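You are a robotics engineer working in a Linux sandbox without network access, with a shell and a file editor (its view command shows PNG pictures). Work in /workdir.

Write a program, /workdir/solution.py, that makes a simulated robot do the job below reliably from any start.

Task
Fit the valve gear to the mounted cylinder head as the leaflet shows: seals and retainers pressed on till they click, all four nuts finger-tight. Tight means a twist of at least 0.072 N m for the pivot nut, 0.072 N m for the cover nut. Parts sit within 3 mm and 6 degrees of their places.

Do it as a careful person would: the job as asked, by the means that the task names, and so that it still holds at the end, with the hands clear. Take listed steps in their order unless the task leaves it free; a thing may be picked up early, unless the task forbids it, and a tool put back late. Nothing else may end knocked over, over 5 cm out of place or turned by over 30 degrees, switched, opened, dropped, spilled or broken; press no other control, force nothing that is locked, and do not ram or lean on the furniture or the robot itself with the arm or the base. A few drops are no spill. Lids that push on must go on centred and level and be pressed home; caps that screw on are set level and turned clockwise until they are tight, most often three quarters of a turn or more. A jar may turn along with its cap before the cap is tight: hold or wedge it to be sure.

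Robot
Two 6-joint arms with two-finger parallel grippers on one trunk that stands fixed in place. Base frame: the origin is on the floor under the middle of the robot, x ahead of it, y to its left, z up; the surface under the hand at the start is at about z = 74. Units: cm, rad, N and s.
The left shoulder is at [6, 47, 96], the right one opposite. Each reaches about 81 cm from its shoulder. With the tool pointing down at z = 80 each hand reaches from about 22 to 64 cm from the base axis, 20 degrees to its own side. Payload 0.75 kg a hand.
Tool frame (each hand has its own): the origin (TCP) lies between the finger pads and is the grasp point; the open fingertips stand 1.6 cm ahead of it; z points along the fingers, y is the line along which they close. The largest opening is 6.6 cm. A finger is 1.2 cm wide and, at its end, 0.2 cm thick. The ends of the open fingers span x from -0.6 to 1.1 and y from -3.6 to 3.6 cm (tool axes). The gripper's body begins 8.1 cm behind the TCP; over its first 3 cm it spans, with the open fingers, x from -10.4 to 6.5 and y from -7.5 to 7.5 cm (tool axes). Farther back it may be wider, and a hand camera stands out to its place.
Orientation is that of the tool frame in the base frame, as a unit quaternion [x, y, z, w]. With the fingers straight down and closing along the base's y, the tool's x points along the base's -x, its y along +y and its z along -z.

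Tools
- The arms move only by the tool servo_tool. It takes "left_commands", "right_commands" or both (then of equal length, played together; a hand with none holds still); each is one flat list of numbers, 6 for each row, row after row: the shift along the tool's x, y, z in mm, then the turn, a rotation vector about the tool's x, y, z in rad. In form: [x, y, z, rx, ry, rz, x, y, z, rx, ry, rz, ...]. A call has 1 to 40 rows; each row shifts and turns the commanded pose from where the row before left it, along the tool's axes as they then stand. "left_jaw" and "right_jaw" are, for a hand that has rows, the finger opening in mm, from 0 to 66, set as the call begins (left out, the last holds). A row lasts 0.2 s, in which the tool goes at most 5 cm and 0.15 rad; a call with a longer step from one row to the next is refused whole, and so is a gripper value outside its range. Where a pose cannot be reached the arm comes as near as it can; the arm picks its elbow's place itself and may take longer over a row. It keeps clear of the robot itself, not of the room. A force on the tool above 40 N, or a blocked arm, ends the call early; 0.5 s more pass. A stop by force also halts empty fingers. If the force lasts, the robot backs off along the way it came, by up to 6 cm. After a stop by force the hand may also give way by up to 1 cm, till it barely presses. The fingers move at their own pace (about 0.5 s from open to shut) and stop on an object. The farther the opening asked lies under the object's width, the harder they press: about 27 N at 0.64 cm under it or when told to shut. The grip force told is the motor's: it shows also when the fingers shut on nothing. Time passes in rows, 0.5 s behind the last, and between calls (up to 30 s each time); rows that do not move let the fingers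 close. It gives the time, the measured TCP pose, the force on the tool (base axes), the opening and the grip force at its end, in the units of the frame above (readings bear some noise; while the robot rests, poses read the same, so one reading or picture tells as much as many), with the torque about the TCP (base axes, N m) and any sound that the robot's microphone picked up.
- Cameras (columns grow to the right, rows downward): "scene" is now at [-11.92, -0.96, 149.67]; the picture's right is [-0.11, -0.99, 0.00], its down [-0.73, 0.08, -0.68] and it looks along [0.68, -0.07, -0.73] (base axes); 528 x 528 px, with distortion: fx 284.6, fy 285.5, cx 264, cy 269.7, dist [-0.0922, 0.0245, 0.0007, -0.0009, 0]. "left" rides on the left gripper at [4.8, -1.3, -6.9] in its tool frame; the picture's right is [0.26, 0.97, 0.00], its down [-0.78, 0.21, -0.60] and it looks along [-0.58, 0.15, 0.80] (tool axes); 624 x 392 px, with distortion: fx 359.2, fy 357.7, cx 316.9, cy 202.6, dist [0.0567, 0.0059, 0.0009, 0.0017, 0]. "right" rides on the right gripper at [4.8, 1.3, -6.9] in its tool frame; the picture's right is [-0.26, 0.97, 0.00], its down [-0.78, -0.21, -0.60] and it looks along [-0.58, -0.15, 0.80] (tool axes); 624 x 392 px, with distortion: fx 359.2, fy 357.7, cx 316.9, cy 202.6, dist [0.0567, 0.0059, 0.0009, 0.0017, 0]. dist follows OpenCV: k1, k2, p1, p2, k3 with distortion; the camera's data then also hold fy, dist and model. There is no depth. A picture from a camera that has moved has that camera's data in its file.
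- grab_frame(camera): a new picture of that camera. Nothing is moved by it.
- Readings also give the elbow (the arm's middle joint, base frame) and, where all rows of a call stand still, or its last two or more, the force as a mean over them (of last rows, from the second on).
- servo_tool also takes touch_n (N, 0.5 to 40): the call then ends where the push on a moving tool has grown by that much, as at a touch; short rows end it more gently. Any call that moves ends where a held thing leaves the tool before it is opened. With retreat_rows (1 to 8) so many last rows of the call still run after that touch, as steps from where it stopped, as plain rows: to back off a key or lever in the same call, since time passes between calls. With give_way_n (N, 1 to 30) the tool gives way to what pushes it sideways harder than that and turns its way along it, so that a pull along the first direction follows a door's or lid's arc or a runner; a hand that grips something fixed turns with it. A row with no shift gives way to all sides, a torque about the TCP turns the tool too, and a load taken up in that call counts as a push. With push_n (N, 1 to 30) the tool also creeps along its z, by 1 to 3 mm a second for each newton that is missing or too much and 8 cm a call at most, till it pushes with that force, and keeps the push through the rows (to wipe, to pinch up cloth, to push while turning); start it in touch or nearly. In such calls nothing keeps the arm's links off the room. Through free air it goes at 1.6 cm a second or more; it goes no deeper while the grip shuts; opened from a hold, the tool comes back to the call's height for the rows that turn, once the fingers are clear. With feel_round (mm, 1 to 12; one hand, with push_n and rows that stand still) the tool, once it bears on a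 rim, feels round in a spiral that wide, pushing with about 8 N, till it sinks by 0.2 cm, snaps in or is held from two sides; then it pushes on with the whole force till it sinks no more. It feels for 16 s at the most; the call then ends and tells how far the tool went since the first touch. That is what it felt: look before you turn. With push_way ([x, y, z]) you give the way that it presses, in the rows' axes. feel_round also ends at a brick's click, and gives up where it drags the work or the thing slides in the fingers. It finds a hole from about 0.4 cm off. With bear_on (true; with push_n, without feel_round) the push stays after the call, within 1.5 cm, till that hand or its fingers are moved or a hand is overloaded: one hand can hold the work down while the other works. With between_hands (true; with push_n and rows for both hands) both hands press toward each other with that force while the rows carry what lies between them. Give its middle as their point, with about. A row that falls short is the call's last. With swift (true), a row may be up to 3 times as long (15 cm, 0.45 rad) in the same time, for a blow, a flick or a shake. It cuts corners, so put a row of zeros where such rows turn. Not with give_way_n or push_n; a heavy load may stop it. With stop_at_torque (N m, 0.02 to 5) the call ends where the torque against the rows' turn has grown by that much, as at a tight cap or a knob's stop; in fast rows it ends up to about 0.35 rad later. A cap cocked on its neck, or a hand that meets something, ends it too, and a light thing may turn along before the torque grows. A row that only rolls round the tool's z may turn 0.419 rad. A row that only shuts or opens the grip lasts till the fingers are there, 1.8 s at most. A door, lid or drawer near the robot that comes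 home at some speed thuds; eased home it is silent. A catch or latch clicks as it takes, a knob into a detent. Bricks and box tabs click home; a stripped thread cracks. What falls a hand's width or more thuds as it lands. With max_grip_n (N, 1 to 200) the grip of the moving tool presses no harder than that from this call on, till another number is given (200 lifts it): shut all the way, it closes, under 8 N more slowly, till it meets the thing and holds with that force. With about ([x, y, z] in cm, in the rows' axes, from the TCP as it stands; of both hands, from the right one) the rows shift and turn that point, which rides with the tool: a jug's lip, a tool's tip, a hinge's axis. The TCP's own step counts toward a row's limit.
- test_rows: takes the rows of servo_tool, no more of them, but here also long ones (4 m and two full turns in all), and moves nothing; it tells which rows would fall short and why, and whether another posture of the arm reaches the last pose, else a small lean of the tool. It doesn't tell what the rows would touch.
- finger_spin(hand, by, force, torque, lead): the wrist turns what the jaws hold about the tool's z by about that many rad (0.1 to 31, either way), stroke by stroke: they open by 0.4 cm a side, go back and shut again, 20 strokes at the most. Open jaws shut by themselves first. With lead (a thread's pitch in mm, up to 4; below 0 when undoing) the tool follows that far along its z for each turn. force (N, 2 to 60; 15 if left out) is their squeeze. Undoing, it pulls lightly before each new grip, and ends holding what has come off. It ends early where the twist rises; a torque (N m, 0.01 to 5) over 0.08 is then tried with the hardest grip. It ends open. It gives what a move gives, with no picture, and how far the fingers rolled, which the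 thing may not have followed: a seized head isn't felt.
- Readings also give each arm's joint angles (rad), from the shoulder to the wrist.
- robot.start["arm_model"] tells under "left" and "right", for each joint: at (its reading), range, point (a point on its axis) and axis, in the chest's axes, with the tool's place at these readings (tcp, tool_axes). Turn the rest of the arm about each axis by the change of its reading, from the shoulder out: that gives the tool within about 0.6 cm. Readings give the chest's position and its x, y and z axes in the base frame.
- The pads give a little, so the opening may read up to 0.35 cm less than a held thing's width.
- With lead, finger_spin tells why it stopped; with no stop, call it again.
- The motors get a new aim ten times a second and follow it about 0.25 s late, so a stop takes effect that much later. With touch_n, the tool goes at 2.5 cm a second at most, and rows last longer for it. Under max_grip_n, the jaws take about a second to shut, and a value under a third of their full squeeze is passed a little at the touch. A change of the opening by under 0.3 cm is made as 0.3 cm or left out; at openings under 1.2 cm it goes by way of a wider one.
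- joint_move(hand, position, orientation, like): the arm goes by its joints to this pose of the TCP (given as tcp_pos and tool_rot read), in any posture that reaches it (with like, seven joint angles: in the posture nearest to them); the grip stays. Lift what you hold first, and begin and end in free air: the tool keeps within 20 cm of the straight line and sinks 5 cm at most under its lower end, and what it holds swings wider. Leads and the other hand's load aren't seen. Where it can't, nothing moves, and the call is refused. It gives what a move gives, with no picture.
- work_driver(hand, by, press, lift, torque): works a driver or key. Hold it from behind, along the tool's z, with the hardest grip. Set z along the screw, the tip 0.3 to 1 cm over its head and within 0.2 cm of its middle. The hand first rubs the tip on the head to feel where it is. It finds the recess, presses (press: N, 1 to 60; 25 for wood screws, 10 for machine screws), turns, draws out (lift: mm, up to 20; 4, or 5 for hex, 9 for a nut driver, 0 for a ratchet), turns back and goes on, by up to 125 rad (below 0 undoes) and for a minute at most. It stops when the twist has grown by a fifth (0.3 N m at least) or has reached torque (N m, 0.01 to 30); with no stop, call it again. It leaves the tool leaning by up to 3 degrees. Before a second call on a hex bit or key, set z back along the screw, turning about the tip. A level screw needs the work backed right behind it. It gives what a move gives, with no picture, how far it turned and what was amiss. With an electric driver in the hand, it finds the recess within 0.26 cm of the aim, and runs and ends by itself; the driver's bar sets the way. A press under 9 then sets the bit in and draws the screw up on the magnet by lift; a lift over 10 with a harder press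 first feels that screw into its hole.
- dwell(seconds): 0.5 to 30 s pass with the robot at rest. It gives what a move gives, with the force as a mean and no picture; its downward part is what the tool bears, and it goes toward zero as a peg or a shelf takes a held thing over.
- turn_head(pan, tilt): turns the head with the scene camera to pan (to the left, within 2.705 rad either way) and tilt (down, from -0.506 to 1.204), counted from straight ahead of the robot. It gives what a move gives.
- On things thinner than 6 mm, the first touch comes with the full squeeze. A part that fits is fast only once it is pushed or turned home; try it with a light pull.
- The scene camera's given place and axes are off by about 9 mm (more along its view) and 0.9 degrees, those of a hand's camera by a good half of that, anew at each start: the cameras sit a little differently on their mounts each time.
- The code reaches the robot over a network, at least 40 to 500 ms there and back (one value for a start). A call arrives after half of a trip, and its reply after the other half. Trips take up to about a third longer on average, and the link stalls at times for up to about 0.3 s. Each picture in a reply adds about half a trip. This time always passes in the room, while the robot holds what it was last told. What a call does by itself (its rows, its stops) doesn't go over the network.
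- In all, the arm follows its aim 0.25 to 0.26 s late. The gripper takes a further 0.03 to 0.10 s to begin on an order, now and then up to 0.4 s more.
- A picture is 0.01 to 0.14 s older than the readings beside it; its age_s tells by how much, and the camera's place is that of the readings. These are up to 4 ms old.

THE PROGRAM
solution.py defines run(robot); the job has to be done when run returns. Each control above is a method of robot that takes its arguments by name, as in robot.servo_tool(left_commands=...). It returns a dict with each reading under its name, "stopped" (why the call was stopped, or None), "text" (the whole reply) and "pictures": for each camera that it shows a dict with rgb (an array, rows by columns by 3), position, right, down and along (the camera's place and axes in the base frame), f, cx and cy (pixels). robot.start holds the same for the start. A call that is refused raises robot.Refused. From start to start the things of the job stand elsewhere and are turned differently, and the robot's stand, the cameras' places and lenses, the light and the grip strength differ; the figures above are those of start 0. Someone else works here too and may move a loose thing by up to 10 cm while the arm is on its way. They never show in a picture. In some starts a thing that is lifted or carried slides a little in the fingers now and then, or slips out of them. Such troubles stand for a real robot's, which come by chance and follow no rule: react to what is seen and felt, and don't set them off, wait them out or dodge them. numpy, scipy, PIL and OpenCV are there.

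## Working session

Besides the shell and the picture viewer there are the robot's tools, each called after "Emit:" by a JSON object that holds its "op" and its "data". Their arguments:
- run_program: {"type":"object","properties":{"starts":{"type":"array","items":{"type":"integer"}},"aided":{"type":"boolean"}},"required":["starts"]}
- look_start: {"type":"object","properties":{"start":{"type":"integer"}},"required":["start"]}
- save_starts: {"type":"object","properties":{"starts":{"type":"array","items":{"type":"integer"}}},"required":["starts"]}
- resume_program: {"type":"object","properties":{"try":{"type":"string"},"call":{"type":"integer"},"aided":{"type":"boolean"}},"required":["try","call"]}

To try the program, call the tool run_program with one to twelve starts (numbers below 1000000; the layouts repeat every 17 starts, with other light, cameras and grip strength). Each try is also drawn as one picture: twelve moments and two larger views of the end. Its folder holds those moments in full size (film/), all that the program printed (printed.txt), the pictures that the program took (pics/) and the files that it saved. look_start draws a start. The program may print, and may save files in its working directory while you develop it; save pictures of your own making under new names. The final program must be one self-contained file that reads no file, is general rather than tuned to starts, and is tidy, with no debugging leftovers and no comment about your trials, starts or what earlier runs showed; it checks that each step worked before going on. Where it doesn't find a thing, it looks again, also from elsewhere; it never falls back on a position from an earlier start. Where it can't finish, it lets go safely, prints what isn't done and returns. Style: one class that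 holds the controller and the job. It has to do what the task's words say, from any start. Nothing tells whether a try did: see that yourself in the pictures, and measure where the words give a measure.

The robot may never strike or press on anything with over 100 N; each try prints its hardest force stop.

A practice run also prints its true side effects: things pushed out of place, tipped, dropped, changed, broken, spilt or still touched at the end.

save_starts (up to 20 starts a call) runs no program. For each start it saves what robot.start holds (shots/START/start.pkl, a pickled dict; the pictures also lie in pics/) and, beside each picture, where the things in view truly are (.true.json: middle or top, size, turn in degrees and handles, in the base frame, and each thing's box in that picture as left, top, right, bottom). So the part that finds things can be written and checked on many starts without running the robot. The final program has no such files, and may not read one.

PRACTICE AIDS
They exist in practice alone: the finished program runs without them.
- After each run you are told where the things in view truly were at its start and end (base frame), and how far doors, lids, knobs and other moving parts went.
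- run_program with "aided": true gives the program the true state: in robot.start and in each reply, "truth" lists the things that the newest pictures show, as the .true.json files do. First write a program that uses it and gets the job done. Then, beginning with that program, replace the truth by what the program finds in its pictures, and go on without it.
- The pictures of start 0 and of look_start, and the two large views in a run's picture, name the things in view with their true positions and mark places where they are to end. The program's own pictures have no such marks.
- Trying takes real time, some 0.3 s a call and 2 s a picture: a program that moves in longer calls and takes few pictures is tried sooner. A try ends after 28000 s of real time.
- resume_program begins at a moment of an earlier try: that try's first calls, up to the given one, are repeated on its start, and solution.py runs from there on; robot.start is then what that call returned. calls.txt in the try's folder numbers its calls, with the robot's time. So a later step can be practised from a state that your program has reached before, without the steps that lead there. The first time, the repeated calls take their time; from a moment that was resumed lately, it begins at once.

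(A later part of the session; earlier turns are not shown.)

Emit:
{"op": "run_program", "data": {"starts": [170,171,172,173,177,178,179,180,181,184,185,186], "aided": false}}

```text
start 170: the program ran to its end; ended at 2434 s after 1133 calls; force stops 3, the hardest at 43 N; side effects: none; picture: runs/059_start170/film.png
truly, at the start (base frame, cm): valve spring middle [29.8, 29.0, 75.5], turned 35.0 degrees; push rod middle [35.5, 21.0, 79.8], turned -90.0 degrees; rocker arm middle [25.1, -30.4, 74.5], turned 128.0 degrees; valve spring middle [39.3, -17.7, 75.5], turned -2.0 degrees; push rod middle [35.5, 17.0, 79.8], turned -90.0 degrees; rocker arm middle [32.1, -10.5, 74.5], turned -69.0 degrees; guide plate middle [33.0, -32.7, 74.8], turned 180.0 degrees; cork gasket middle [47.6, -26.9, 74.6], turned -92.0 degrees; rocker cover middle [45.6, 18.9, 77.5], turned 89.0 degrees; stem seal middle [36.9, 26.8, 74.4], turned 13.0 degrees; spring retainer middle [30.5, 2.7, 74.4], turned -173.0 degrees; spring retainer middle [24.7, -36.7, 74.4], turned -62.0 degrees; pivot nut middle [51.6, 8.1, 74.6], turned 44.0 degrees; pivot nut middle [30.3, 20.6, 74.6], turned -176.0 degrees; cover nut middle [55.9, -16.1, 74.5], turned -88.0 degrees; cover nut middle [40.4, 7.4, 74.5], turned 50.0 degrees
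truly, at the end (base frame, cm): cork gasket middle [45.0, -3.0, 83.5], turned 90.0 degrees; rocker cover middle [45.1, -2.9, 87.1], turned -90.0 degrees; cover nut middle [45.1, -8.7, 89.6], turned 159.0 degrees; cover nut middle [45.1, 2.7, 89.6], turned 90.0 degrees; steel plate middle [32.5, 50.0, 74.9], turned -90.0 degrees; bronze bush middle [33.5, 40.0, 74.6], turned -90.0 degrees; orange banded socket middle [26.3, -55.5, 75.5], turned -90.0 degrees; thrust washer middle [40.5, 40.0, 74.9], turned -90.0 degrees; pink banded socket middle [31.7, -58.3, 75.5], turned -90.0 degrees; green banded socket middle [26.3, -61.1, 75.5], turned -90.0 degrees; yellow banded socket middle [31.7, -63.9, 75.5], turned -90.0 degrees; steel plate middle [32.5, 63.5, 74.9], turned -90.0 degrees; clutch hub middle [48.5, 48.8, 76.1], turned -90.0 degrees; black banded socket middle [26.3, -66.7, 75.5], turned -90.0 degrees; white banded socket middle [31.7, -69.5, 75.5], turned -90.0 degrees; clutch basket middle [48.5, 63.5, 75.7], turned -90.0 degrees
the fingers missed the gasket; trying again
the gasket lies otherwise than it seemed from afar; trying again
the gasket does not go on; trying again
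the valve gear is fitted

start 171: the program ran to its end; ended at 1362 s after 465 calls; force stops 0; side effects: none; picture: runs/059_start171/film.png
truly, at the start (base frame, cm): valve spring middle [51.9, 42.9, 75.5], turned -59.0 degrees; push rod middle [40.5, 46.0, 79.8], turned -90.0 degrees; rocker arm middle [61.1, 20.9, 74.5], turned -23.0 degrees; valve spring middle [56.6, 32.1, 75.5], turned -82.0 degrees; push rod middle [40.5, 42.0, 79.8], turned -90.0 degrees; rocker arm middle [43.0, 12.2, 74.5], turned 61.0 degrees; guide plate middle [41.6, -10.5, 74.8], turned 54.0 degrees; cork gasket middle [53.8, 4.4, 74.6], turned -90.0 degrees; rocker cover middle [58.9, 55.0, 77.5], turned 114.0 degrees; stem seal middle [43.6, 51.2, 74.4], turned -107.0 degrees; spring retainer middle [37.4, 23.0, 74.4], turned -61.0 degrees; spring retainer middle [33.8, 0.2, 74.4], turned -149.0 degrees; pivot nut middle [53.1, 36.5, 74.6], turned -144.0 degrees; pivot nut middle [31.6, 50.8, 74.6], turned -122.0 degrees; cover nut middle [28.1, -7.2, 74.5], turned 135.0 degrees; cover nut middle [36.6, 5.5, 74.5], turned 160.0 degrees
truly, at the end (base frame, cm): valve spring middle [47.8, 24.2, 83.9], turned 110.0 degrees; rocker arm middle [60.3, 22.2, 74.5], turned -41.0 degrees; valve spring middle [47.8, 19.8, 83.9], turned 17.0 degrees; push rod middle [52.9, 24.2, 81.0], turned -52.0 degrees; rocker arm middle [50.5, 24.2, 86.7], turned -91.0 degrees; guide plate middle [51.6, 22.0, 84.2], turned -89.0 degrees; cork gasket middle [53.8, 4.4, 74.6], turned -90.0 degrees; rocker cover middle [58.9, 55.0, 77.5], turned 114.0 degrees; spring retainer middle [47.8, 24.2, 85.6], turned 109.0 degrees; spring retainer middle [47.8, 19.8, 85.6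], turned -119.0 degrees; pivot nut middle [53.1, 36.5, 74.6], turned -144.0 degrees; pivot nut middle [31.6, 50.8, 74.6], turned -122.0 degrees; cover nut middle [28.1, -7.2, 74.5], turned 135.0 degrees; cover nut middle [36.6, 5.5, 74.5], turned 160.0 degrees; black banded socket middle [31.3, -41.7, 75.5], turned -90.0 degrees; green banded socket middle [31.3, -36.1, 75.5], turned -90.0 degrees
no hand can take the rocker; trying again
no hand can take the rocker; trying again
no hand can take the rocker; trying again
no hand can take the rocker; trying again
no hand can take the rocker; trying again
no hand can take the rocker; trying again
no hand can take the rocker; trying again
no hand can take the rocker; trying again
no hand can take the rocker; trying again
no hand can take the rocker; trying again
no hand can take the rocker; trying again
no hand can take the rocker; trying again
no hand can take the rocker; trying again
no hand can take the rocker; trying again
no hand can take the rocker; trying again
no hand can take the rocker; trying again
no hand can take the rocker; trying again
no hand can take the rocker; trying again
no hand can take the rocker; trying again
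no hand can take the rocker; trying again
the rocker could not be fitted
not done: rocker, pivot nut, pivot nut, gasket, cover, cover nut, cover nut

start 172: the program ran to its end; ended at 3810 s after 1870 calls; force stops 1, the hardest at 40 N; side effects: none; picture: runs/059_start172/film.png
truly, at the start (base frame, cm): valve spring middle [42.4, 9.1, 75.5], turned -89.0 degrees; push rod middle [45.5, 26.0, 79.8], turned -90.0 degrees; rocker arm middle [37.8, 4.5, 74.5], turned -4.0 degrees; valve spring middle [41.9, -7.3, 75.5], turned 105.0 degrees; push rod middle [45.5, 22.0, 79.8], turned -90.0 degrees; rocker arm middle [51.4, -30.7, 74.5], turned -79.0 degrees; guide plate middle [41.8, -31.5, 74.8], turned 102.0 degrees; cork gasket middle [57.5, -20.3, 74.8], turned -90.0 degrees; rocker cover middle [55.2, 30.9, 77.5], turned 113.0 degrees; stem seal middle [44.3, 14.4, 74.4], turned -127.0 degrees; stem seal middle [45.9, -23.6, 74.4], turned -63.0 degrees; spring retainer middle [45.8, -17.8, 74.4], turned 3.0 degrees; spring retainer middle [50.0, 16.3, 74.4], turned -53.0 degrees; pivot nut middle [34.1, 22.8, 74.6], turned -113.0 degrees; pivot nut middle [55.4, 14.8, 74.6], turned -173.0 degrees; cover nut middle [48.1, -5.7, 74.5], turned 26.0 degrees
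truly, at the end (base frame, cm): cork gasket middle [55.1, 2.0, 83.5], turned -90.0 degrees; rocker cover middle [55.1, 2.1, 87.1], turned -90.0 degrees; cover nut middle [55.1, -3.7, 89.6], turned 86.0 degrees; cover nut middle [55.1, 7.7, 89.6], turned 140.0 degrees; orange banded socket middle [36.3, -50.5, 75.5], turned -90.0 degrees; green banded socket middle [36.3, -56.1, 75.5], turned -90.0 degrees; bronze bush middle [43.5, 45.0, 74.6], turned -90.0 degrees; pink banded socket middle [41.7, -53.3, 75.5], turned -90.0 degrees; steel plate middle [42.5, 55.0, 74.9], turned -90.0 degrees; black banded socket middle [36.3, -61.7, 75.5], turned -90.0 degrees; yellow banded socket middle [41.7, -58.9, 75.5], turned -90.0 degrees; thrust washer middle [50.5, 45.0, 74.9], turned -90.0 degrees; white banded socket middle [41.7, -64.5, 75.5], turned -90.0 degrees; steel plate middle [42.5, 68.5, 74.9], turned -90.0 degrees
the spring is no longer where it was; trying again
a pose is out of reach; trying again
the plate does not go on; trying again
the valve gear is fitted

start 173: the program ran to its end; ended at 4753 s after 2549 calls; force stops 0; side effects: none; picture: runs/059_start173/film.png
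truly, at the start (base frame, cm): valve spring middle [42.1, 21.5, 75.5], turned 133.0 degrees; push rod middle [45.5, 31.0, 79.8], turned -90.0 degrees; rocker arm middle [42.9, -8.7, 74.5], turned -100.0 degrees; valve spring middle [50.3, 24.3, 75.5], turned 180.0 degrees; push rod middle [45.5, 27.0, 79.8], turned -90.0 degrees; rocker arm middle [34.6, -14.0, 74.5], turned 160.0 degrees; guide plate middle [45.1, -17.8, 74.8], turned -97.0 degrees; cork gasket middle [57.9, -8.9, 74.6], turned -88.0 degrees; rocker cover middle [60.5, 37.1, 77.5], turned 82.0 degrees; stem seal middle [62.9, 21.1, 74.4], turned -48.0 degrees; stem seal middle [37.0, -0.1, 74.4], turned -59.0 degrees; spring retainer middle [45.1, -3.5, 74.4], turned -38.0 degrees; spring retainer middle [34.9, 4.9, 74.4], turned -174.0 degrees; pivot nut middle [53.4, 16.1, 74.6], turned -165.0 degrees; pivot nut middle [35.4, -21.7, 74.6], turned 163.0 degrees; cover nut middle [58.6, 21.1, 74.5], turned -6.0 degrees
truly, at the end (base frame, cm): valve spring middle [52.8, 4.8, 83.9], turned 11.0 degrees; valve spring middle [52.8, 9.2, 83.9], turned 0.0 degrees; rocker cover middle [55.1, 6.9, 90.2], turned -90.0 degrees; cover nut middle [58.6, 21.1, 74.5], turned -6.0 degrees; cover nut middle [40.9, 11.9, 74.5], turned -40.0 degrees; orange banded socket middle [36.3, -45.5, 75.5], turned -90.0 degrees; green banded socket middle [36.3, -51.1, 75.5], turned -90.0 degrees; pink banded socket middle [41.7, -48.3, 75.5], turned -90.0 degrees; black banded socket middle [36.3, -56.7, 75.5], turned -90.0 degrees; yellow banded socket middle [41.7, -53.9, 75.5], turned -90.0 degrees; bronze bush middle [43.5, 50.0, 74.6], turned -90.0 degrees; white banded socket middle [41.7, -59.5, 75.5],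 turned -90.0 degrees; steel plate middle [42.5, 60.0, 74.9], turned -90.0 degrees; thrust washer middle [50.5, 50.0, 74.9], turned -90.0 degrees
the rocker has left the fingers; trying again
the rocker is no longer where it was; trying again
the gasket does not go on; trying again
the gasket does not go on; trying again
the gasket does not go on; trying again
the gasket lies otherwise than it seemed from afar; trying again
the fingers missed the gasket; trying again
the gasket lies otherwise than it seemed from afar; trying again
the fingers missed the gasket; trying again
the gasket lies otherwise than it seemed from afar; trying again
the cover could not be fitted
not done: cover, cover nut, cover nut

start 177: the program ran to its end; ended at 2619 s after 1266 calls; force stops 0; side effects: none; picture: runs/059_start177/film.png
truly, at the start (base frame, cm): valve spring middle [31.2, 12.3, 75.5], turned -40.0 degrees; push rod middle [40.5, 16.0, 79.8], turned -90.0 degrees; rocker arm middle [37.3, 0.5, 74.5], turned 121.0 degrees; valve spring middle [33.1, 24.3, 75.5], turned 173.0 degrees; push rod middle [40.5, 12.0, 79.8], turned -90.0 degrees; rocker arm middle [37.3, -42.1, 74.5], turned 113.0 degrees; guide plate middle [36.8, -20.9, 74.8], turned 93.0 degrees; cork gasket middle [53.0, -29.3, 74.9], turned -86.0 degrees; rocker cover middle [56.1, 16.5, 77.5], turned 155.0 degrees; stem seal middle [51.6, 2.3, 74.4], turned -61.0 degrees; spring retainer middle [41.0, -28.0, 74.4], turned -61.0 degrees; spring retainer middle [62.8, -29.6, 74.4], turned -79.0 degrees; cover nut middle [48.0, -41.1, 74.5], turned 1.0 degrees; cover nut middle [60.0, -19.2, 74.5], turned -100.0 degrees
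truly, at the end (base frame, cm): rocker cover middle [50.0, -8.1, 87.1], turned -90.0 degrees; steel plate middle [37.5, 45.0, 74.9], turned -90.0 degrees; orange banded socket middle [31.3, -60.5, 75.5], turned -90.0 degrees; bronze bush middle [38.5, 35.0, 74.6], turned -90.0 degrees; steel plate middle [37.5, 58.5, 74.9], turned -90.0 degrees; pink banded socket middle [36.7, -63.3, 75.5], turned -90.0 degrees; thrust washer middle [45.5, 35.0, 74.9], turned -90.0 degrees; green banded socket middle [31.3, -66.1, 75.5], turned -90.0 degrees; yellow banded socket middle [36.7, -68.9, 75.5], turned -90.0 degrees; clutch hub middle [53.5, 43.8, 76.1], turned -90.0 degrees; black banded socket middle [31.3, -71.7, 75.5], turned -90.0 degrees; clutch basket middle [53.5, 58.5, 75.7], turned -90.0 degrees
the cover is no longer where it was; trying again
the valve gear is fitted

start 178: the program ran to its end; ended at 1984 s after 651 calls; force stops 0; side effects: none; picture: runs/059_start178/film.png
truly, at the start (base frame, cm): valve spring middle [36.9, -6.8, 75.5], turned 85.0 degrees; push rod middle [40.5, 26.0, 79.8], turned -90.0 degrees; rocker arm middle [59.0, -1.1, 74.5], turned -19.0 degrees; valve spring middle [30.6, 8.4, 75.5], turned 4.0 degrees; push rod middle [40.5, 22.0, 79.8], turned -90.0 degrees; rocker arm middle [31.3, -12.9, 74.5], turned -125.0 degrees; guide plate middle [42.6, -22.6, 74.8], turned 68.0 degrees; cork gasket middle [53.7, -14.7, 74.6], turned -97.0 degrees; rocker cover middle [52.7, 30.1, 77.5], turned 173.0 degrees; stem seal middle [33.0, 18.5, 74.4], turned -19.0 degrees; stem seal middle [41.8, -9.8, 74.4], turned 124.0 degrees; spring retainer middle [49.9, 13.0, 74.4], turned -84.0 degrees; spring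 retainer middle [34.1, 3.4, 74.4], turned 57.0 degrees; pivot nut middle [38.7, 11.3, 74.6], turned -110.0 degrees; pivot nut middle [26.9, -23.1, 74.6], turned -158.0 degrees; cover nut middle [39.9, 0.6, 74.5], turned 15.0 degrees
truly, at the end (base frame, cm): valve spring middle [47.8, -0.2, 83.9], turned -97.0 degrees; rocker arm middle [62.2, 6.5, 74.5], turned 89.0 degrees; valve spring middle [47.8, 4.2, 83.9], turned -124.0 degrees; rocker arm middle [50.5, 4.2, 86.7], turned -90.0 degrees; guide plate middle [51.6, 2.0, 84.2], turned -90.0 degrees; cork gasket middle [53.7, -14.7, 74.6], turned -97.0 degrees; rocker cover middle [52.7, 30.1, 77.5], turned 173.0 degrees; spring retainer middle [47.8, 4.2, 85.6], turned 26.0 degrees; spring retainer middle [47.8, -0.2, 85.6], turned 47.0 degrees; pivot nut middle [38.7, 11.3, 74.6], turned -110.0 degrees; pivot nut middle [26.9, -23.1, 74.6], turned -158.0 degrees; cover nut middle [39.9, 0.6, 74.5], turned 15.0 degrees; cover nut middle [57.7, 12.1, 74.5], turned 98.0 degrees; orange banded socket middle [31.3, -50.5, 75.5], turned -90.0 degrees; green banded socket middle [31.3, -56.1, 75.5], turned -90.0 degrees; pink banded socket middle [36.7, -53.3, 75.5], turned -90.0 degrees
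the spring is no longer where it was; trying again
no hand can take the rocker; trying again
no hand can take the rocker; trying again
no hand can take the rocker; trying again
no hand can take the rocker; trying again
no hand can take the rocker; trying again
no hand can take the rocker; trying again
no hand can take the rocker; trying again
no hand can take the rocker; trying again
no hand can take the rocker; trying again
no hand can take the rocker; trying again
no hand can take the rocker; trying again
no hand can take the rocker; trying again
no hand can take the rocker; trying again
no hand can take the rocker; trying again
no hand can take the rocker; trying again
no hand can take the rocker; trying again
no hand can take the rocker; trying again
no hand can take the rocker; trying again
no hand can take the rocker; trying again
no hand can take the rocker; trying again
the rocker could not be fitted
not done: rocker, pivot nut, pivot nut, gasket, cover, cover nut, cover nut

start 179: the program ran to its end; ended at 3022 s after 1454 calls; force stops 1, the hardest at 40 N; side effects: none; picture: runs/059_start179/film.png
truly, at the start (base frame, cm): valve spring middle [58.4, 25.1, 75.5], turned -152.0 degrees; push rod middle [45.5, 21.0, 79.8], turned -90.0 degrees; rocker arm middle [47.4, -18.2, 74.5], turned -61.0 degrees; valve spring middle [46.5, -6.0, 75.5], turned 61.0 degrees; push rod middle [45.5, 17.0, 79.8], turned -90.0 degrees; rocker arm middle [35.4, -18.7, 74.5], turned -147.0 degrees; guide plate middle [47.1, -37.1, 74.8], turned 7.0 degrees; cork gasket middle [58.6, -20.8, 74.6], turned -95.0 degrees; rocker cover middle [62.2, 10.8, 77.5], turned 21.0 degrees; stem seal middle [62.2, 20.9, 74.4], turned 103.0 degrees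; stem seal middle [42.0, 4.2, 74.4], turned -93.0 degrees; spring retainer middle [57.5, 31.7, 74.4], turned -67.0 degrees; spring retainer middle [49.8, -26.1, 74.4], turned 98.0 degrees; pivot nut middle [67.6, -17.3, 74.6], turned -28.0 degrees; pivot nut middle [46.4, -13.1, 74.6], turned -161.0 degrees; cover nut middle [39.0, 13.5, 74.5], turned 66.0 degrees
truly, at the end (base frame, cm): rocker cover middle [55.1, -3.0, 87.1], turned -90.0 degrees; cover nut middle [55.1, -8.7, 89.6], turned 33.0 degrees; orange banded socket middle [36.3, -55.5, 75.5], turned -90.0 degrees; green banded socket middle [36.3, -61.1, 75.5], turned -90.0 degrees; steel plate middle [42.5, 50.0, 74.9], turned -90.0 degrees; bronze bush middle [43.5, 40.0, 74.6], turned -90.0 degrees; pink banded socket middle [41.7, -58.3, 75.5], turned -90.0 degrees; black banded socket middle [36.3, -66.7, 75.5], turned -90.0 degrees; yellow banded socket middle [41.7, -63.9, 75.5], turned -90.0 degrees; thrust washer middle [50.5, 40.0, 74.9], turned -90.0 degrees; steel plate middle [42.5, 63.5, 74.9], turned -90.0 degrees; white banded socket middle [41.7, -69.5, 75.5], turned -90.0 degrees
the gasket has left the fingers; trying again
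the valve gear is fitted

start 180: the program ran to its end; ended at 3752 s after 1755 calls; force stops 0; side effects: none; picture: runs/059_start180/film.png
truly, at the start (base frame, cm): valve spring middle [37.7, -5.7, 75.5], turned 37.0 degrees; push rod middle [45.5, 16.0, 79.8], turned -90.0 degrees; rocker arm middle [39.2, 4.8, 74.5], turned 101.0 degrees; valve spring middle [49.0, -17.4, 75.5], turned 57.0 degrees; push rod middle [45.5, 12.0, 79.8], turned -90.0 degrees; rocker arm middle [38.1, -31.8, 74.5], turned 106.0 degrees; guide plate middle [51.2, -42.0, 74.8], turned -106.0 degrees; cork gasket middle [58.3, -27.9, 74.9], turned -91.0 degrees; rocker cover middle [64.4, 15.8, 77.5], turned -7.0 degrees; stem seal middle [41.4, -1.0, 74.4], turned -6.0 degrees; stem seal middle [51.1, 3.8, 74.4], turned -166.0 degrees; spring retainer middle [41.7, -21.1, 74.4], turned -85.0 degrees; spring retainer middle [49.9, -24.2, 74.4], turned -87.0 degrees; pivot nut middle [54.1, 13.7, 74.6], turned 7.0 degrees; pivot nut middle [50.5, -30.9, 74.6], turned -28.0 degrees; cover nut middle [41.1, 22.2, 74.5], turned -3.0 degrees
truly, at the end (base frame, cm): cork gasket middle [55.1, -8.1, 83.5], turned -90.0 degrees; rocker cover middle [55.1, -7.9, 87.1], turned -90.0 degrees; cover nut middle [55.1, -2.3, 89.6], turned 139.0 degrees; steel plate middle [42.5, 45.0, 74.9], turned -90.0 degrees; orange banded socket middle [36.3, -60.5, 75.5], turned -90.0 degrees; bronze bush middle [43.5, 35.0, 74.6], turned -90.0 degrees; steel plate middle [42.5, 58.5, 74.9], turned -90.0 degrees; green banded socket middle [36.3, -66.1, 75.5], turned -90.0 degrees; pink banded socket middle [41.7, -63.3, 75.5], turned -90.0 degrees; thrust washer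 middle [50.5, 35.0, 74.9], turned -90.0 degrees; yellow banded socket middle [41.7, -68.9, 75.5], turned -90.0 degrees; black banded socket middle [36.3, -71.7, 75.5], turned -90.0 degrees
the gasket lies otherwise than it seemed from afar; trying again
the gasket has left the fingers; trying again
something holds the hand back; trying again
the valve gear is fitted

start 181: the program ran to its end; ended at 2416 s after 1073 calls; force stops 0; side effects: none; picture: runs/059_start181/film.png
truly, at the start (base frame, cm): valve spring middle [31.4, 3.1, 75.5], turned -116.0 degrees; push rod middle [35.5, 26.0, 79.8], turned -90.0 degrees; rocker arm middle [57.2, -3.2, 74.5], turned 160.0 degrees; valve spring middle [36.1, -6.4, 75.5], turned 133.0 degrees; push rod middle [35.5, 22.0, 79.8], turned -90.0 degrees; rocker arm middle [35.3, -14.3, 74.5], turned 91.0 degrees; guide plate middle [35.8, -25.0, 74.8], turned -169.0 degrees; cork gasket middle [48.2, -18.5, 74.9], turned -90.0 degrees; rocker cover middle [52.7, 21.9, 77.5], turned -2.0 degrees; stem seal middle [53.1, -6.6, 74.4], turned 176.0 degrees; spring retainer middle [36.5, 15.0, 74.4], turned -6.0 degrees; spring retainer middle [43.3, -33.8, 74.4], turned 36.0 degrees; pivot nut middle [42.8, -7.0, 74.6], turned -105.0 degrees; pivot nut middle [54.4, 13.1, 74.6], turned 2.0 degrees; cover nut middle [35.0, -31.9, 74.5], turned 52.0 degrees; cover nut middle [28.8, -30.5, 74.5], turned -149.0 degrees
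truly, at the end (base frame, cm): cork gasket middle [45.1, 1.9, 83.5], turned 90.0 degrees; rocker cover middle [45.1, 1.9, 87.1], turned -90.0 degrees; cover nut middle [45.1, 7.7, 89.6], turned 119.0 degrees; orange banded socket middle [26.3, -50.5, 75.5], turned -90.0 degrees; pink banded socket middle [31.7, -53.3, 75.5], turned -90.0 degrees; bronze bush middle [33.5, 45.0, 74.6], turned -90.0 degrees; green banded socket middle [26.3, -56.1, 75.5], turned -90.0 degrees; steel plate middle [32.5, 55.0, 74.9], turned -90.0 degrees; thrust washer middle [40.5, 45.0, 74.9], turned -90.0 degrees; yellow banded socket middle [31.7, -58.9, 75.5], turned -90.0 degrees; black banded socket middle [26.3, -61.7, 75.5], turned -90.0 degrees; white banded socket middle [31.7, -64.5, 75.5], turned -90.0 degrees; clutch hub middle [48.5, 53.8, 76.1], turned -90.0 degrees; steel plate middle [32.5, 68.5, 74.9], turned -90.0 degrees; call-out tray middle [49.5, -62.0, 75.4], turned -90.0 degrees
the valve gear is fitted

start 184: the program ran to its end; ended at 3258 s after 1332 calls; force stops 0; side effects: none; picture: runs/059_start184/film.png
truly, at the start (base frame, cm): valve spring middle [29.4, 8.1, 75.5], turned 132.0 degrees; push rod middle [40.5, 6.0, 79.8], turned -90.0 degrees; rocker arm middle [34.2, -20.8, 74.5], turned -120.0 degrees; valve spring middle [48.1, -7.9, 75.5], turned 53.0 degrees; push rod middle [40.5, 2.0, 79.8], turned -90.0 degrees; rocker arm middle [49.2, -26.6, 74.5], turned -96.0 degrees; guide plate middle [34.9, -31.8, 74.8], turned -104.0 degrees; cork gasket middle [56.3, -41.3, 74.6], turned -87.0 degrees; rocker cover middle [55.0, 6.9, 77.5], turned 168.0 degrees; stem seal middle [35.2, -1.4, 74.4], turned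 -1.0 degrees; stem seal middle [62.2, -3.0, 74.4], turned 153.0 degrees; spring retainer middle [35.5, -8.0, 74.4], turned 168.0 degrees; spring retainer middle [32.8, -40.9, 74.4], turned 66.0 degrees; pivot nut middle [41.8, -21.9, 74.6], turned -177.0 degrees; cover nut middle [59.0, -28.9, 74.5], turned 122.0 degrees; cover nut middle [58.7, -6.9, 74.5], turned -1.0 degrees
truly, at the end (base frame, cm): rocker cover middle [50.1, -18.0, 87.1], turned -90.0 degrees; cover nut middle [50.1, -12.3, 89.6], turned -33.0 degrees; steel plate middle [37.5, 48.5, 74.9], turned -90.0 degrees; steel plate middle [37.5, 35.0, 74.9], turned -90.0 degrees; bronze bush middle [38.5, 25.0, 74.6], turned -90.0 degrees; thrust washer middle [45.5, 25.0, 74.9], turned -90.0 degrees; clutch basket middle [53.5, 48.5, 75.7], turned -90.0 degrees; orange banded socket middle [31.3, -70.5, 75.5], turned -90.0 degrees; clutch hub middle [53.5, 33.8, 76.1], turned -90.0 degrees; pink banded socket middle [36.7, -73.3, 75.5], turned -90.0 degrees
the valve gear is fitted

start 185: the program ran to its end; ended at 3481 s after 1299 calls; force stops 0; side effects: none; picture: runs/059_start185/film.png
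truly, at the start (base frame, cm): valve spring middle [43.8, 36.5, 75.5], turned 99.0 degrees; push rod middle [40.5, 46.0, 79.8], turned -90.0 degrees; rocker arm middle [34.6, 32.9, 74.5], turned 141.0 degrees; valve spring middle [37.9, -2.1, 75.5], turned 116.0 degrees; push rod middle [40.5, 42.0, 79.8], turned -90.0 degrees; rocker arm middle [31.8, 23.1, 74.5], turned 15.0 degrees; guide plate middle [45.7, -10.7, 74.8], turned -171.0 degrees; cork gasket middle [52.9, 1.0, 74.9], turned -90.0 degrees; rocker cover middle [58.1, 50.9, 77.5], turned -116.0 degrees; stem seal middle [39.1, 9.6, 74.4], turned -145.0 degrees; stem seal middle [34.2, 39.6, 74.4], turned 158.0 degrees; spring retainer middle [29.6, 10.5, 74.4], turned 154.0 degrees; spring retainer middle [43.7, 11.1, 74.4], turned 57.0 degrees; pivot nut middle [41.1, 27.1, 74.6], turned -132.0 degrees; pivot nut middle [49.2, 12.4, 74.6], turned -179.0 degrees; cover nut middle [60.0, 14.2, 74.5], turned 25.0 degrees
truly, at the end (base frame, cm): rocker cover middle [50.0, 22.1, 87.1], turned -90.0 degrees; cover nut middle [50.1, 16.3, 89.6], turned -71.0 degrees; cover nut middle [50.1, 27.7, 89.6], turned -172.0 degrees; black banded socket middle [31.3, -41.7, 75.5], turned -90.0 degrees; green banded socket middle [31.3, -36.1, 75.5], turned -90.0 degrees; white banded socket middle [36.7, -44.5, 75.5], turned -90.0 degrees; yellow banded socket middle [36.7, -38.9, 75.5], turned -90.0 degrees; orange banded socket middle [31.3, -30.5, 75.5], turned -90.0 degrees; pink banded socket middle [36.7, -33.3, 75.5], turned -90.0 degrees; call-out tray middle [54.5, -42.0, 75.4], turned -90.0 degrees; bronze bush middle [38.5, 65.0, 74.6], turned -90.0 degrees; thrust washer middle [45.5, 65.0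, 74.9], turned -90.0 degrees
the rocker has left the fingers; trying again
the gasket does not go on; trying again
the arm was stopped on its way; trying again
the gasket is nowhere to be seen; trying again
the gasket is nowhere to be seen; trying again
the gasket lies otherwise than it seemed from afar; trying again
the cover nut lies otherwise than it seemed from afar; trying again
the valve gear is fitted

start 186: the program ran to its end; ended at 4144 s after 1751 calls; force stops 1, the hardest at 40 N; side effects: none; picture: runs/059_start186/film.png
truly, at the start (base frame, cm): valve spring middle [41.9, 0.5, 75.5], turned -28.0 degrees; push rod middle [45.5, 21.0, 79.8], turned -90.0 degrees; rocker arm middle [38.3, 10.9, 74.5], turned 111.0 degrees; valve spring middle [42.9, -7.1, 75.5], turned -98.0 degrees; push rod middle [45.5, 17.0, 79.8], turned -90.0 degrees; rocker arm middle [51.6, 8.1, 74.5], turned 87.0 degrees; guide plate middle [37.5, -18.2, 74.8], turned -120.0 degrees; cork gasket middle [58.1, -25.2, 74.6], turned -92.0 degrees; rocker cover middle [59.3, 17.0, 77.5], turned 13.0 degrees; stem seal middle [40.7, 28.5, 74.4], turned -76.0 degrees; stem seal middle [48.3, -7.8, 74.4], turned -90.0 degrees; spring retainer middle [40.8, -38.7, 74.4], turned 116.0 degrees; spring retainer middle [31.6, -8.6, 74.4], turned 114.0 degrees; pivot nut middle [35.2, 2.1, 74.6], turned 70.0 degrees; pivot nut middle [49.8, 28.9, 74.6], turned -113.0 degrees; cover nut middle [44.0, -20.8, 74.5], turned -101.0 degrees
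truly, at the end (base frame, cm): cork gasket middle [55.2, -3.0, 83.5], turned -90.0 degrees; rocker cover middle [55.2, -3.0, 87.1], turned -90.0 degrees; cover nut middle [55.1, 2.7, 89.6], turned 50.0 degrees; orange banded socket middle [36.3, -55.5, 75.5], turned -90.0 degrees; steel plate middle [42.5, 50.0, 74.9], turned -90.0 degrees; bronze bush middle [43.5, 40.0, 74.6], turned -90.0 degrees; green banded socket middle [36.3, -61.1, 75.5], turned -90.0 degrees; pink banded socket middle [41.7, -58.3, 75.5], turned -90.0 degrees; thrust washer middle [50.5, 40.0, 74.9], turned -90.0 degrees; black banded socket middle [36.3, -66.7, 75.5], turned -90.0 degrees; yellow banded socket middle [41.7, -63.9, 75.5], turned -90.0 degrees; steel plate middle [42.5, 63.5, 74.9], turned -90.0 degrees; white banded socket middle [41.7, -69.5, 75.5], turned -90.0 degrees
the gasket does not go on; trying again
the gasket does not go on; trying again
the gasket does not go on; trying again
the gasket does not go on; trying again
the arm was stopped on its way; trying again
the valve gear is fitted
```

```bash
cd /workdir && ls runs/059_start171 runs/059_start171/pics | head -20 && ls runs/059_start171/pics | wc -l && head -5 runs/059_start171/calls.txt | cut -c1-200 && cat dev/plantest.py && cat dev/mont.py
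```

```text
runs/059_start171:
calls.txt
film
film.png
pics
printed.txt
solution.py

runs/059_start171/pics:
000_left.json
000_left.png
000_right.json
000_right.png
000_scene.json
000_scene.png
006_scene.json
006_scene.png
008_left.json
008_left.png
011_left.json
264
1 1.2 s joint_move
2 2.0 s joint_move
3 3.9 s servo_tool
4 7.3 s servo_tool
5 7.4 s grab_frame
exec(open('/workdir/dev/devjob.py').read())
def truth_of(k):
    T={}
    for f in glob.glob(f'/workdir/shots/{k}/pics/*.true.json'):
        d=json.load(open(f)); T.update({str(t['centre']):t for t in (d if isinstance(d,list) else d.get('things',d))})
    for r in glob.glob('/workdir/runs/01[46]_start*'):
        if int(r.split('start')[1])%17==k:
            for f in sorted(glob.glob(r+'/v*.pkl'))[:8 if '014' in r else 99]: T.update({str(t['centre']):t for t in Loader(open(f,'rb')).load()['truth']})
    out=[]
    for t in T.values():
        if not any(o['name']==t['name'] and norm(np.subtract(o['centre'],t['centre']))<1 for o in out): out.append(t)
    return out
def setup(k):
    J=ValveGearJob(Record(start=pickle.load(open(f'/workdir/shots/{k}/start.pkl','rb')))); J.note=lambda *a:None
    R=truth_of(k); T=[from_truth(t) for t in R if t['name'] in NAME]; rods=[p[:3,3] for n,p in T if n=='rod']; c=np.mean(rods,0); c[2]=74
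    if len(rods)==1: c[1]=round((c[1]-22-2)/5)*5+24
    J.head=J.new_thing('head',pose(c+[9.5,-22,0])); J.things=[J.head,J.new_thing('stand',pose(c)),J.new_thing('sticks',J.head.pose@pose([3.1,-20.5,0]))]+[J.new_thing(n,p) for n,p in T]
    view=view_of(J.robot.start['pictures']['scene'],False); f=fit(view,head_form(),J.head.pose,[1.5,1.5,1,.02,.02,.02],reach=8); view.pose=J.head.pose@inv(f.pose)@view.pose
    b=J.spot_in_scene(view,"leaflet",[J.head.pose@pose([x,y,0],yaw*DEG) for x in(22,30) for y in(-12,0,12) for yaw in range(-20,21,4)],[2,2,.3,.01,.01,.1],24)
    J.things.append(J.new_thing('leaflet',b.pose))
    for t in J.things:
        if t.name=='rod': t.base=J.things[1]; t.offset=inv(t.base.pose)@t.pose
    J.seats=assembly(J.head)
    for a in J.arms: a.view=view_of(J.robot.start['pictures'][a.name])
    return J
if __name__=='__main__':
  for k in map(int,sys.argv[1:]):
    J=setup(k); print('== layout',k,J.head.pose[:2,3],len(J.things)-4,'parts'); T0=time.time()
    for step in [J.seats]:
        for spot in step:
            c=[t for t in J.things if t.name==spot.name and t.seat is None]
            if not c: t=J.new_thing(spot.name,J.head.pose@spot.place); t.seat=spot; J.things.append(t); continue
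            thing=max(c,key=lambda t:t.pose[1,3]*np.sign(spot.place[1,3])); out=''; t0=time.time(); at=thing.pose[:2,3]-J.head.pose[:2,3]; worst=0
            for leg in range(3):
                p=J.plan_carry(thing,spot)
                if p is None: out+=' NONE yaw %d'%np.degrees(yaw_of(thing.pose)); worst=99; break
                over=(p.hold.place[2,0]>0); tl=np.pi-lean_of(p.hold.place); hd=lambda P:round(np.degrees(bearing((P@p.hold.place)[:3,0]*(1 if over else -1)))); worst=max(worst,p.cost-2.5*(not p.final))
                out+=' [%s t%d %s c%.1f at%s h%d>%d'%(p.arm.name[0],round(tl/DEG),'AB'[int(over)]+' skew'*(p.hold.span>p.hold.width),p.cost,apply(p.hold.place,[0,0,1.6])[:2].round(1),hd(p.start),hd(p.end))
                if p.final: out+=' drop %.1f]'%(J.depth_for(p.end,p.hold.place,p.hold.width,spot,thing)[0]-spot.place[2,3]); break
                out+=' STAGE]'; thing.pose=p.end; thing.base=None
            thing.pose=J.head.pose@spot.place; thing.seat=spot
            spot.part=thing
            try:
                if spot.name in PRESSED: J.note=lambda *a:notes.append(a); notes=[]; J.shunned.clear(); J.plan_press(spot); out+=' PRESS %s h%d t%d'%notes[0][1:]; J.shunned.clear()
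                if 'nut' in spot.name: p=J.plan_strokes(spot,1.35); out+=' STROKES %s t%d %s %d'%(p.arm.name[0],round(p.tilt/DEG),'AB'[p.over],round(p.swing/DEG)); worst=max(worst,p.tilt/DEG/8)
            except Trouble as e: out+=str(e); worst=99
            if worst>4.5 or time.time()-t0>20: print('  %-9s %4.1fs'%(spot.name,time.time()-t0),at.round(1),out)
    print('  total %.0f s'%(time.time()-T0))
import sys,cv2,numpy as np,os
# usage: mont.py out cols scale rot files...
out,cols,sc,rot=sys.argv[1],int(sys.argv[2]),float(sys.argv[3]),int(sys.argv[4])
ims=[]
for f in sys.argv[5:]:
    im=cv2.imread(f)
    if rot: im=im[::-1,::-1].copy()
    im=cv2.resize(im,None,fx=sc,fy=sc,interpolation=cv2.INTER_CUBIC if sc>1 else cv2.INTER_AREA)
    cv2.putText(im,os.path.basename(f)[:-4],(5,15),0,.5,(0,255,255),1); ims.append(im)
H=max(i.shape[0] for i in ims);W=max(i.shape[1] for i in ims)
ims=[cv2.copyMakeBorder(i,0,H-i.shape[0],0,W-i.shape[1],0) for i in ims]
while len(ims)%cols: ims.append(ims[0]*0)
cv2.imwrite(out,np.vstack([np.hstack(ims[i:i+cols]) for i in range(0,len(ims),cols)]))
```

View /workdir/runs/059_start173/film.png

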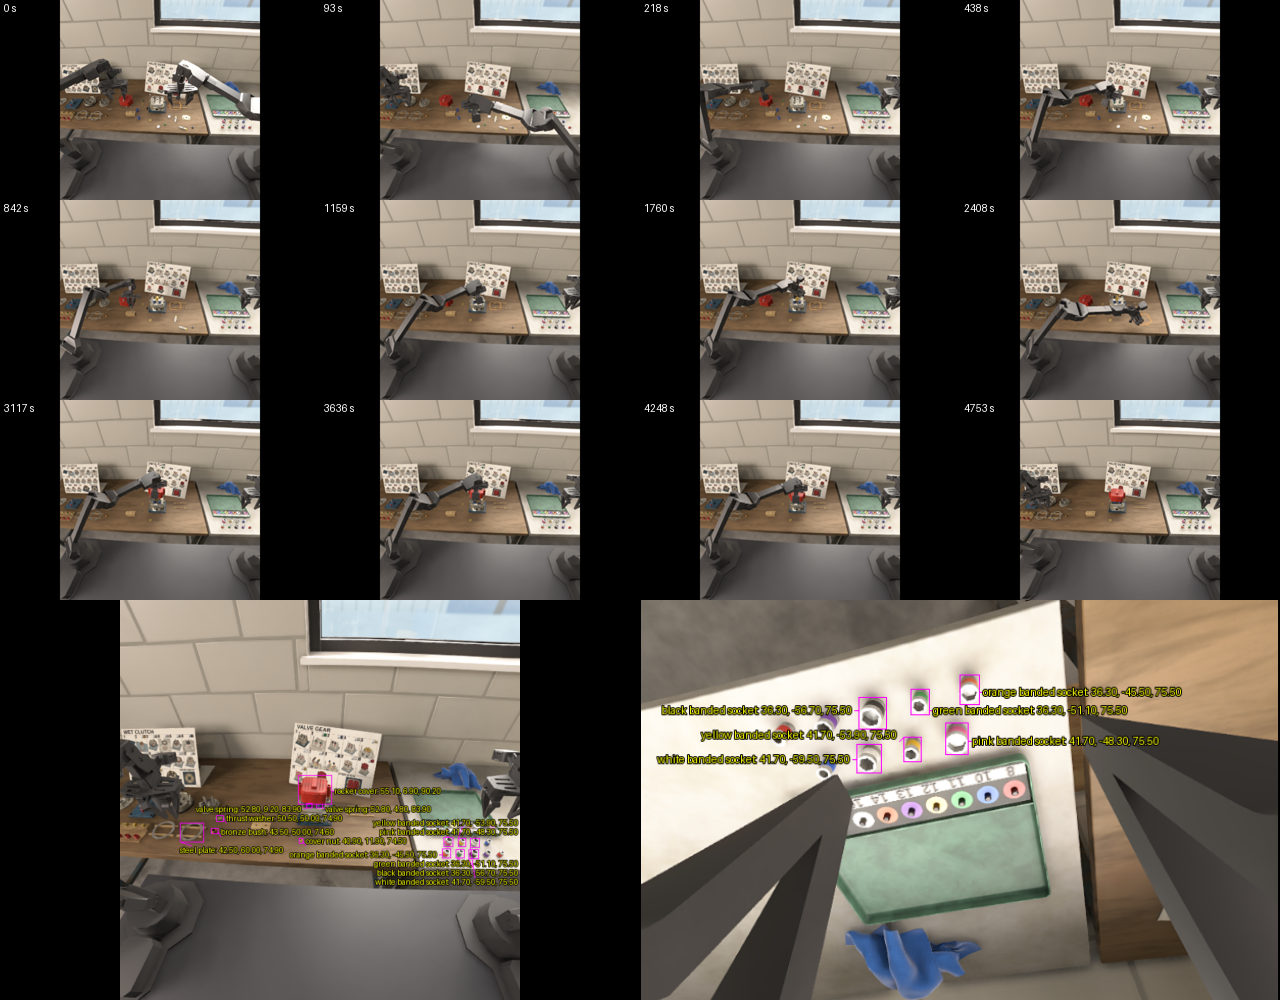

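```bash
cd /workdir/runs/059_start173 && grep grab calls.txt | awk '$2>1700 && $2<3250{printf "%s:%d ",$1,$2}'; echo; ls pics/*.png | sed 's/pics\///;s/.png//' | sort -n | awk -F_ '$1>880 && $1<1560{printf "%s%s ",$1,substr($2,1,1)}'
```

```text
798:1701 806:1713 808:1714 813:1728 818:1735 820:1740 1036:2149 1038:2152 1041:2164 1043:2168 1051:2180 1054:2187 1055:2188 1061:2196 1062:2197 1064:2201 1065:2202 1069:2209 1072:2218 1078:2233 1080:2236 1087:2247 1090:2257 1091:2257 1098:2269 1099:2269 1101:2273 1102:2274 1106:2281 1109:2292 1115:2305 1117:2308 1125:2330 1128:2337 1129:2337 1137:2349 1138:2350 1140:2354 1141:2354 1145:2361 1153:2383 1156:2394 1159:2407 1161:2410 1175:2432 1177:2443 1179:2452 1182:2467 1184:2470 1195:2487 1197:2496 1200:2511 1202:2513 1212:2529 1215:2536 1216:2536 1224:2546 1225:2547 1227:2551 1228:2552 1233:2564 1236:2579 1238:2589 1240:2601 1242:2605 1245:2618 1247:2628 1249:2633 1251:2637 1253:2646 1255:2649 1262:2663 1268:2673 1270:2676 1279:2698 1281:2699 1287:2706 1294:2720 1296:2724 1298:2730 1300:2733 1307:2743 1309:2746 1316:2754 1318:2755 1323:2767 1331:2783 1333:2787 1335:2793 1337:2796 1345:2807 1347:2809 1354:2816 1362:2832 1364:2836 1366:2843 1368:2846 1378:2859 1380:2862 1386:2868 1394:2884 1396:2888 1398:2895 1400:2898 1408:2909 1410:2910 1417:2917 1424:2930 1426:2934 1428:2941 1430:2944 1440:2957 1442:2960 1449:2967 1456:2981 1458:2985 1460:2992 1462:2995 1469:3004 1471:3007 1478:3014 1486:3030 1488:3034 1490:3041 1492:3044 1502:3056 1504:3058 1511:3066 1520:3083 1522:3087 1524:3094 1526:3097 1534:3108 1536:3110 1543:3118 1545:3120 1550:3132 1558:3148 1560:3152 1562:3158 1564:3161 1573:3174 1575:3176 1580:3182 1587:3195 1589:3200 1591:3207 1593:3210 1603:3222 1605:3224 1612:3232 1619:3245 
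1100l 1102l 1106r 1108r 1116r 1119l 1120r 1126l 1127r 1129l 1130r 1134r 1137r 1143r 1145r 1152r 1155l 1156r 1163l 1164r 1166l 1167r 1172r 1175r 1181r 1183r 1191r 1194l 1195r 1203l 1204r 1206l 1207r 1211r 1219r 1222l 1226l 1228l 1242l 1244l 1246l 1249l 1251l 1262l 1264l 1267l 1269l 1279l 1283r 1284l 1292r 1293l 1295r 1296l 1301l 1304r 1306r 1308r 1310r 1313l 1315l 1317l 1319l 1321l 1323l 1330l 1337l 1339l 1348l 1350l 1356l 1363l 1365l 1367l 1369l 1376l 1378l 1385l 1387l 1392l 1400l 1402l 1404l 1406l 1414l 1416l 1424l 1432l 1434l 1436l 1438l 1448l 1450l 1456l 1464l 1466l 1468l 1470l 1478l 1480l 1487l 1494l 1496l 1498l 1500l 1510l 1513l 1520l 1527l 1529l 1531l 1533l 1540l 1542l 1549l 1557l 1559l 
```

```bash
cd /workdir/runs/059_start173/pics && python3 /workdir/dev/mont.py /tmp/m.png 3 0.85 1 $(for n in 1283 1284 1293 1295 1296 1301 1304 1306 1313 1315 1317 1339; do ls ${n}_*.png; done)
```

```text
(no output)
```

View /tmp/m.png

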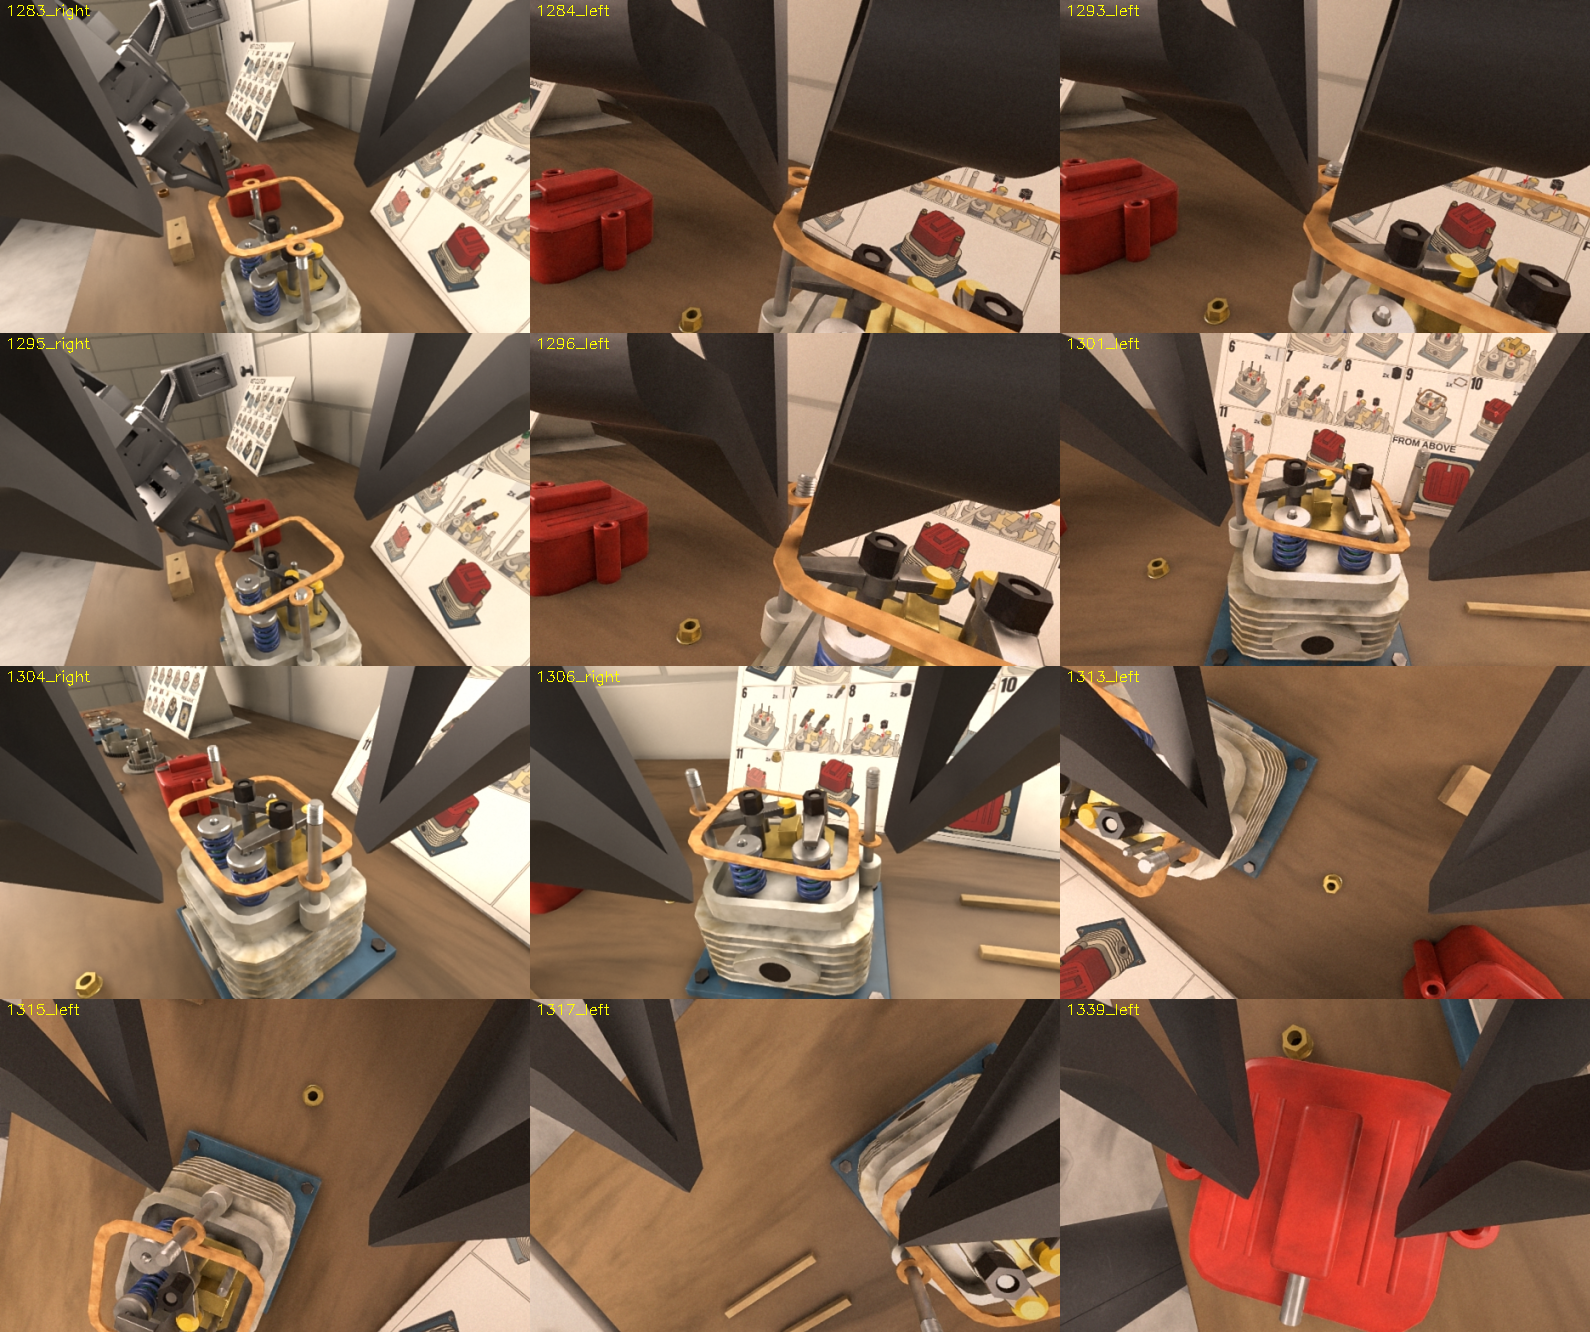

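```bash
cd /workdir/runs/059_start173/pics && ls *.png | sed 's/.png//' | sort -n | awk -F_ '$1>520 && $1<1125{printf "%s%s ",$1,substr($2,1,1)}'; echo; awk '$1>500 && $1<830 && /grab/{printf "%s:%d ",$1,$2}' ../calls.txt; python3 /workdir/dev/mont.py /tmp/m.png 4 0.7 1 $(ls *.png | sort -n | awk -F_ '$1>600 && $1<1135' | grep -v "^1106\|^1108\|^1127\|^1130" | tail -20)
```

```text
525r 532l 534l 543l 545l 552l 557l 559l 561l 569l 571l 577l 579l 584l 589l 591l 830l 832l 834l 836l 840r 842r 849r 856l 858l 866l 868l 873l 878l 880l 1100l 1102l 1106r 1108r 1116r 1119l 1120r 
505:1122 507:1133 509:1135 517:1156 519:1157 524:1172 526:1176 531:1188 536:1197 538:1202 771:1645 773:1648 775:1652 777:1656 780:1670 782:1672 789:1682 796:1698 798:1701 806:1713 808:1714 813:1728 818:1735 820:1740 
```

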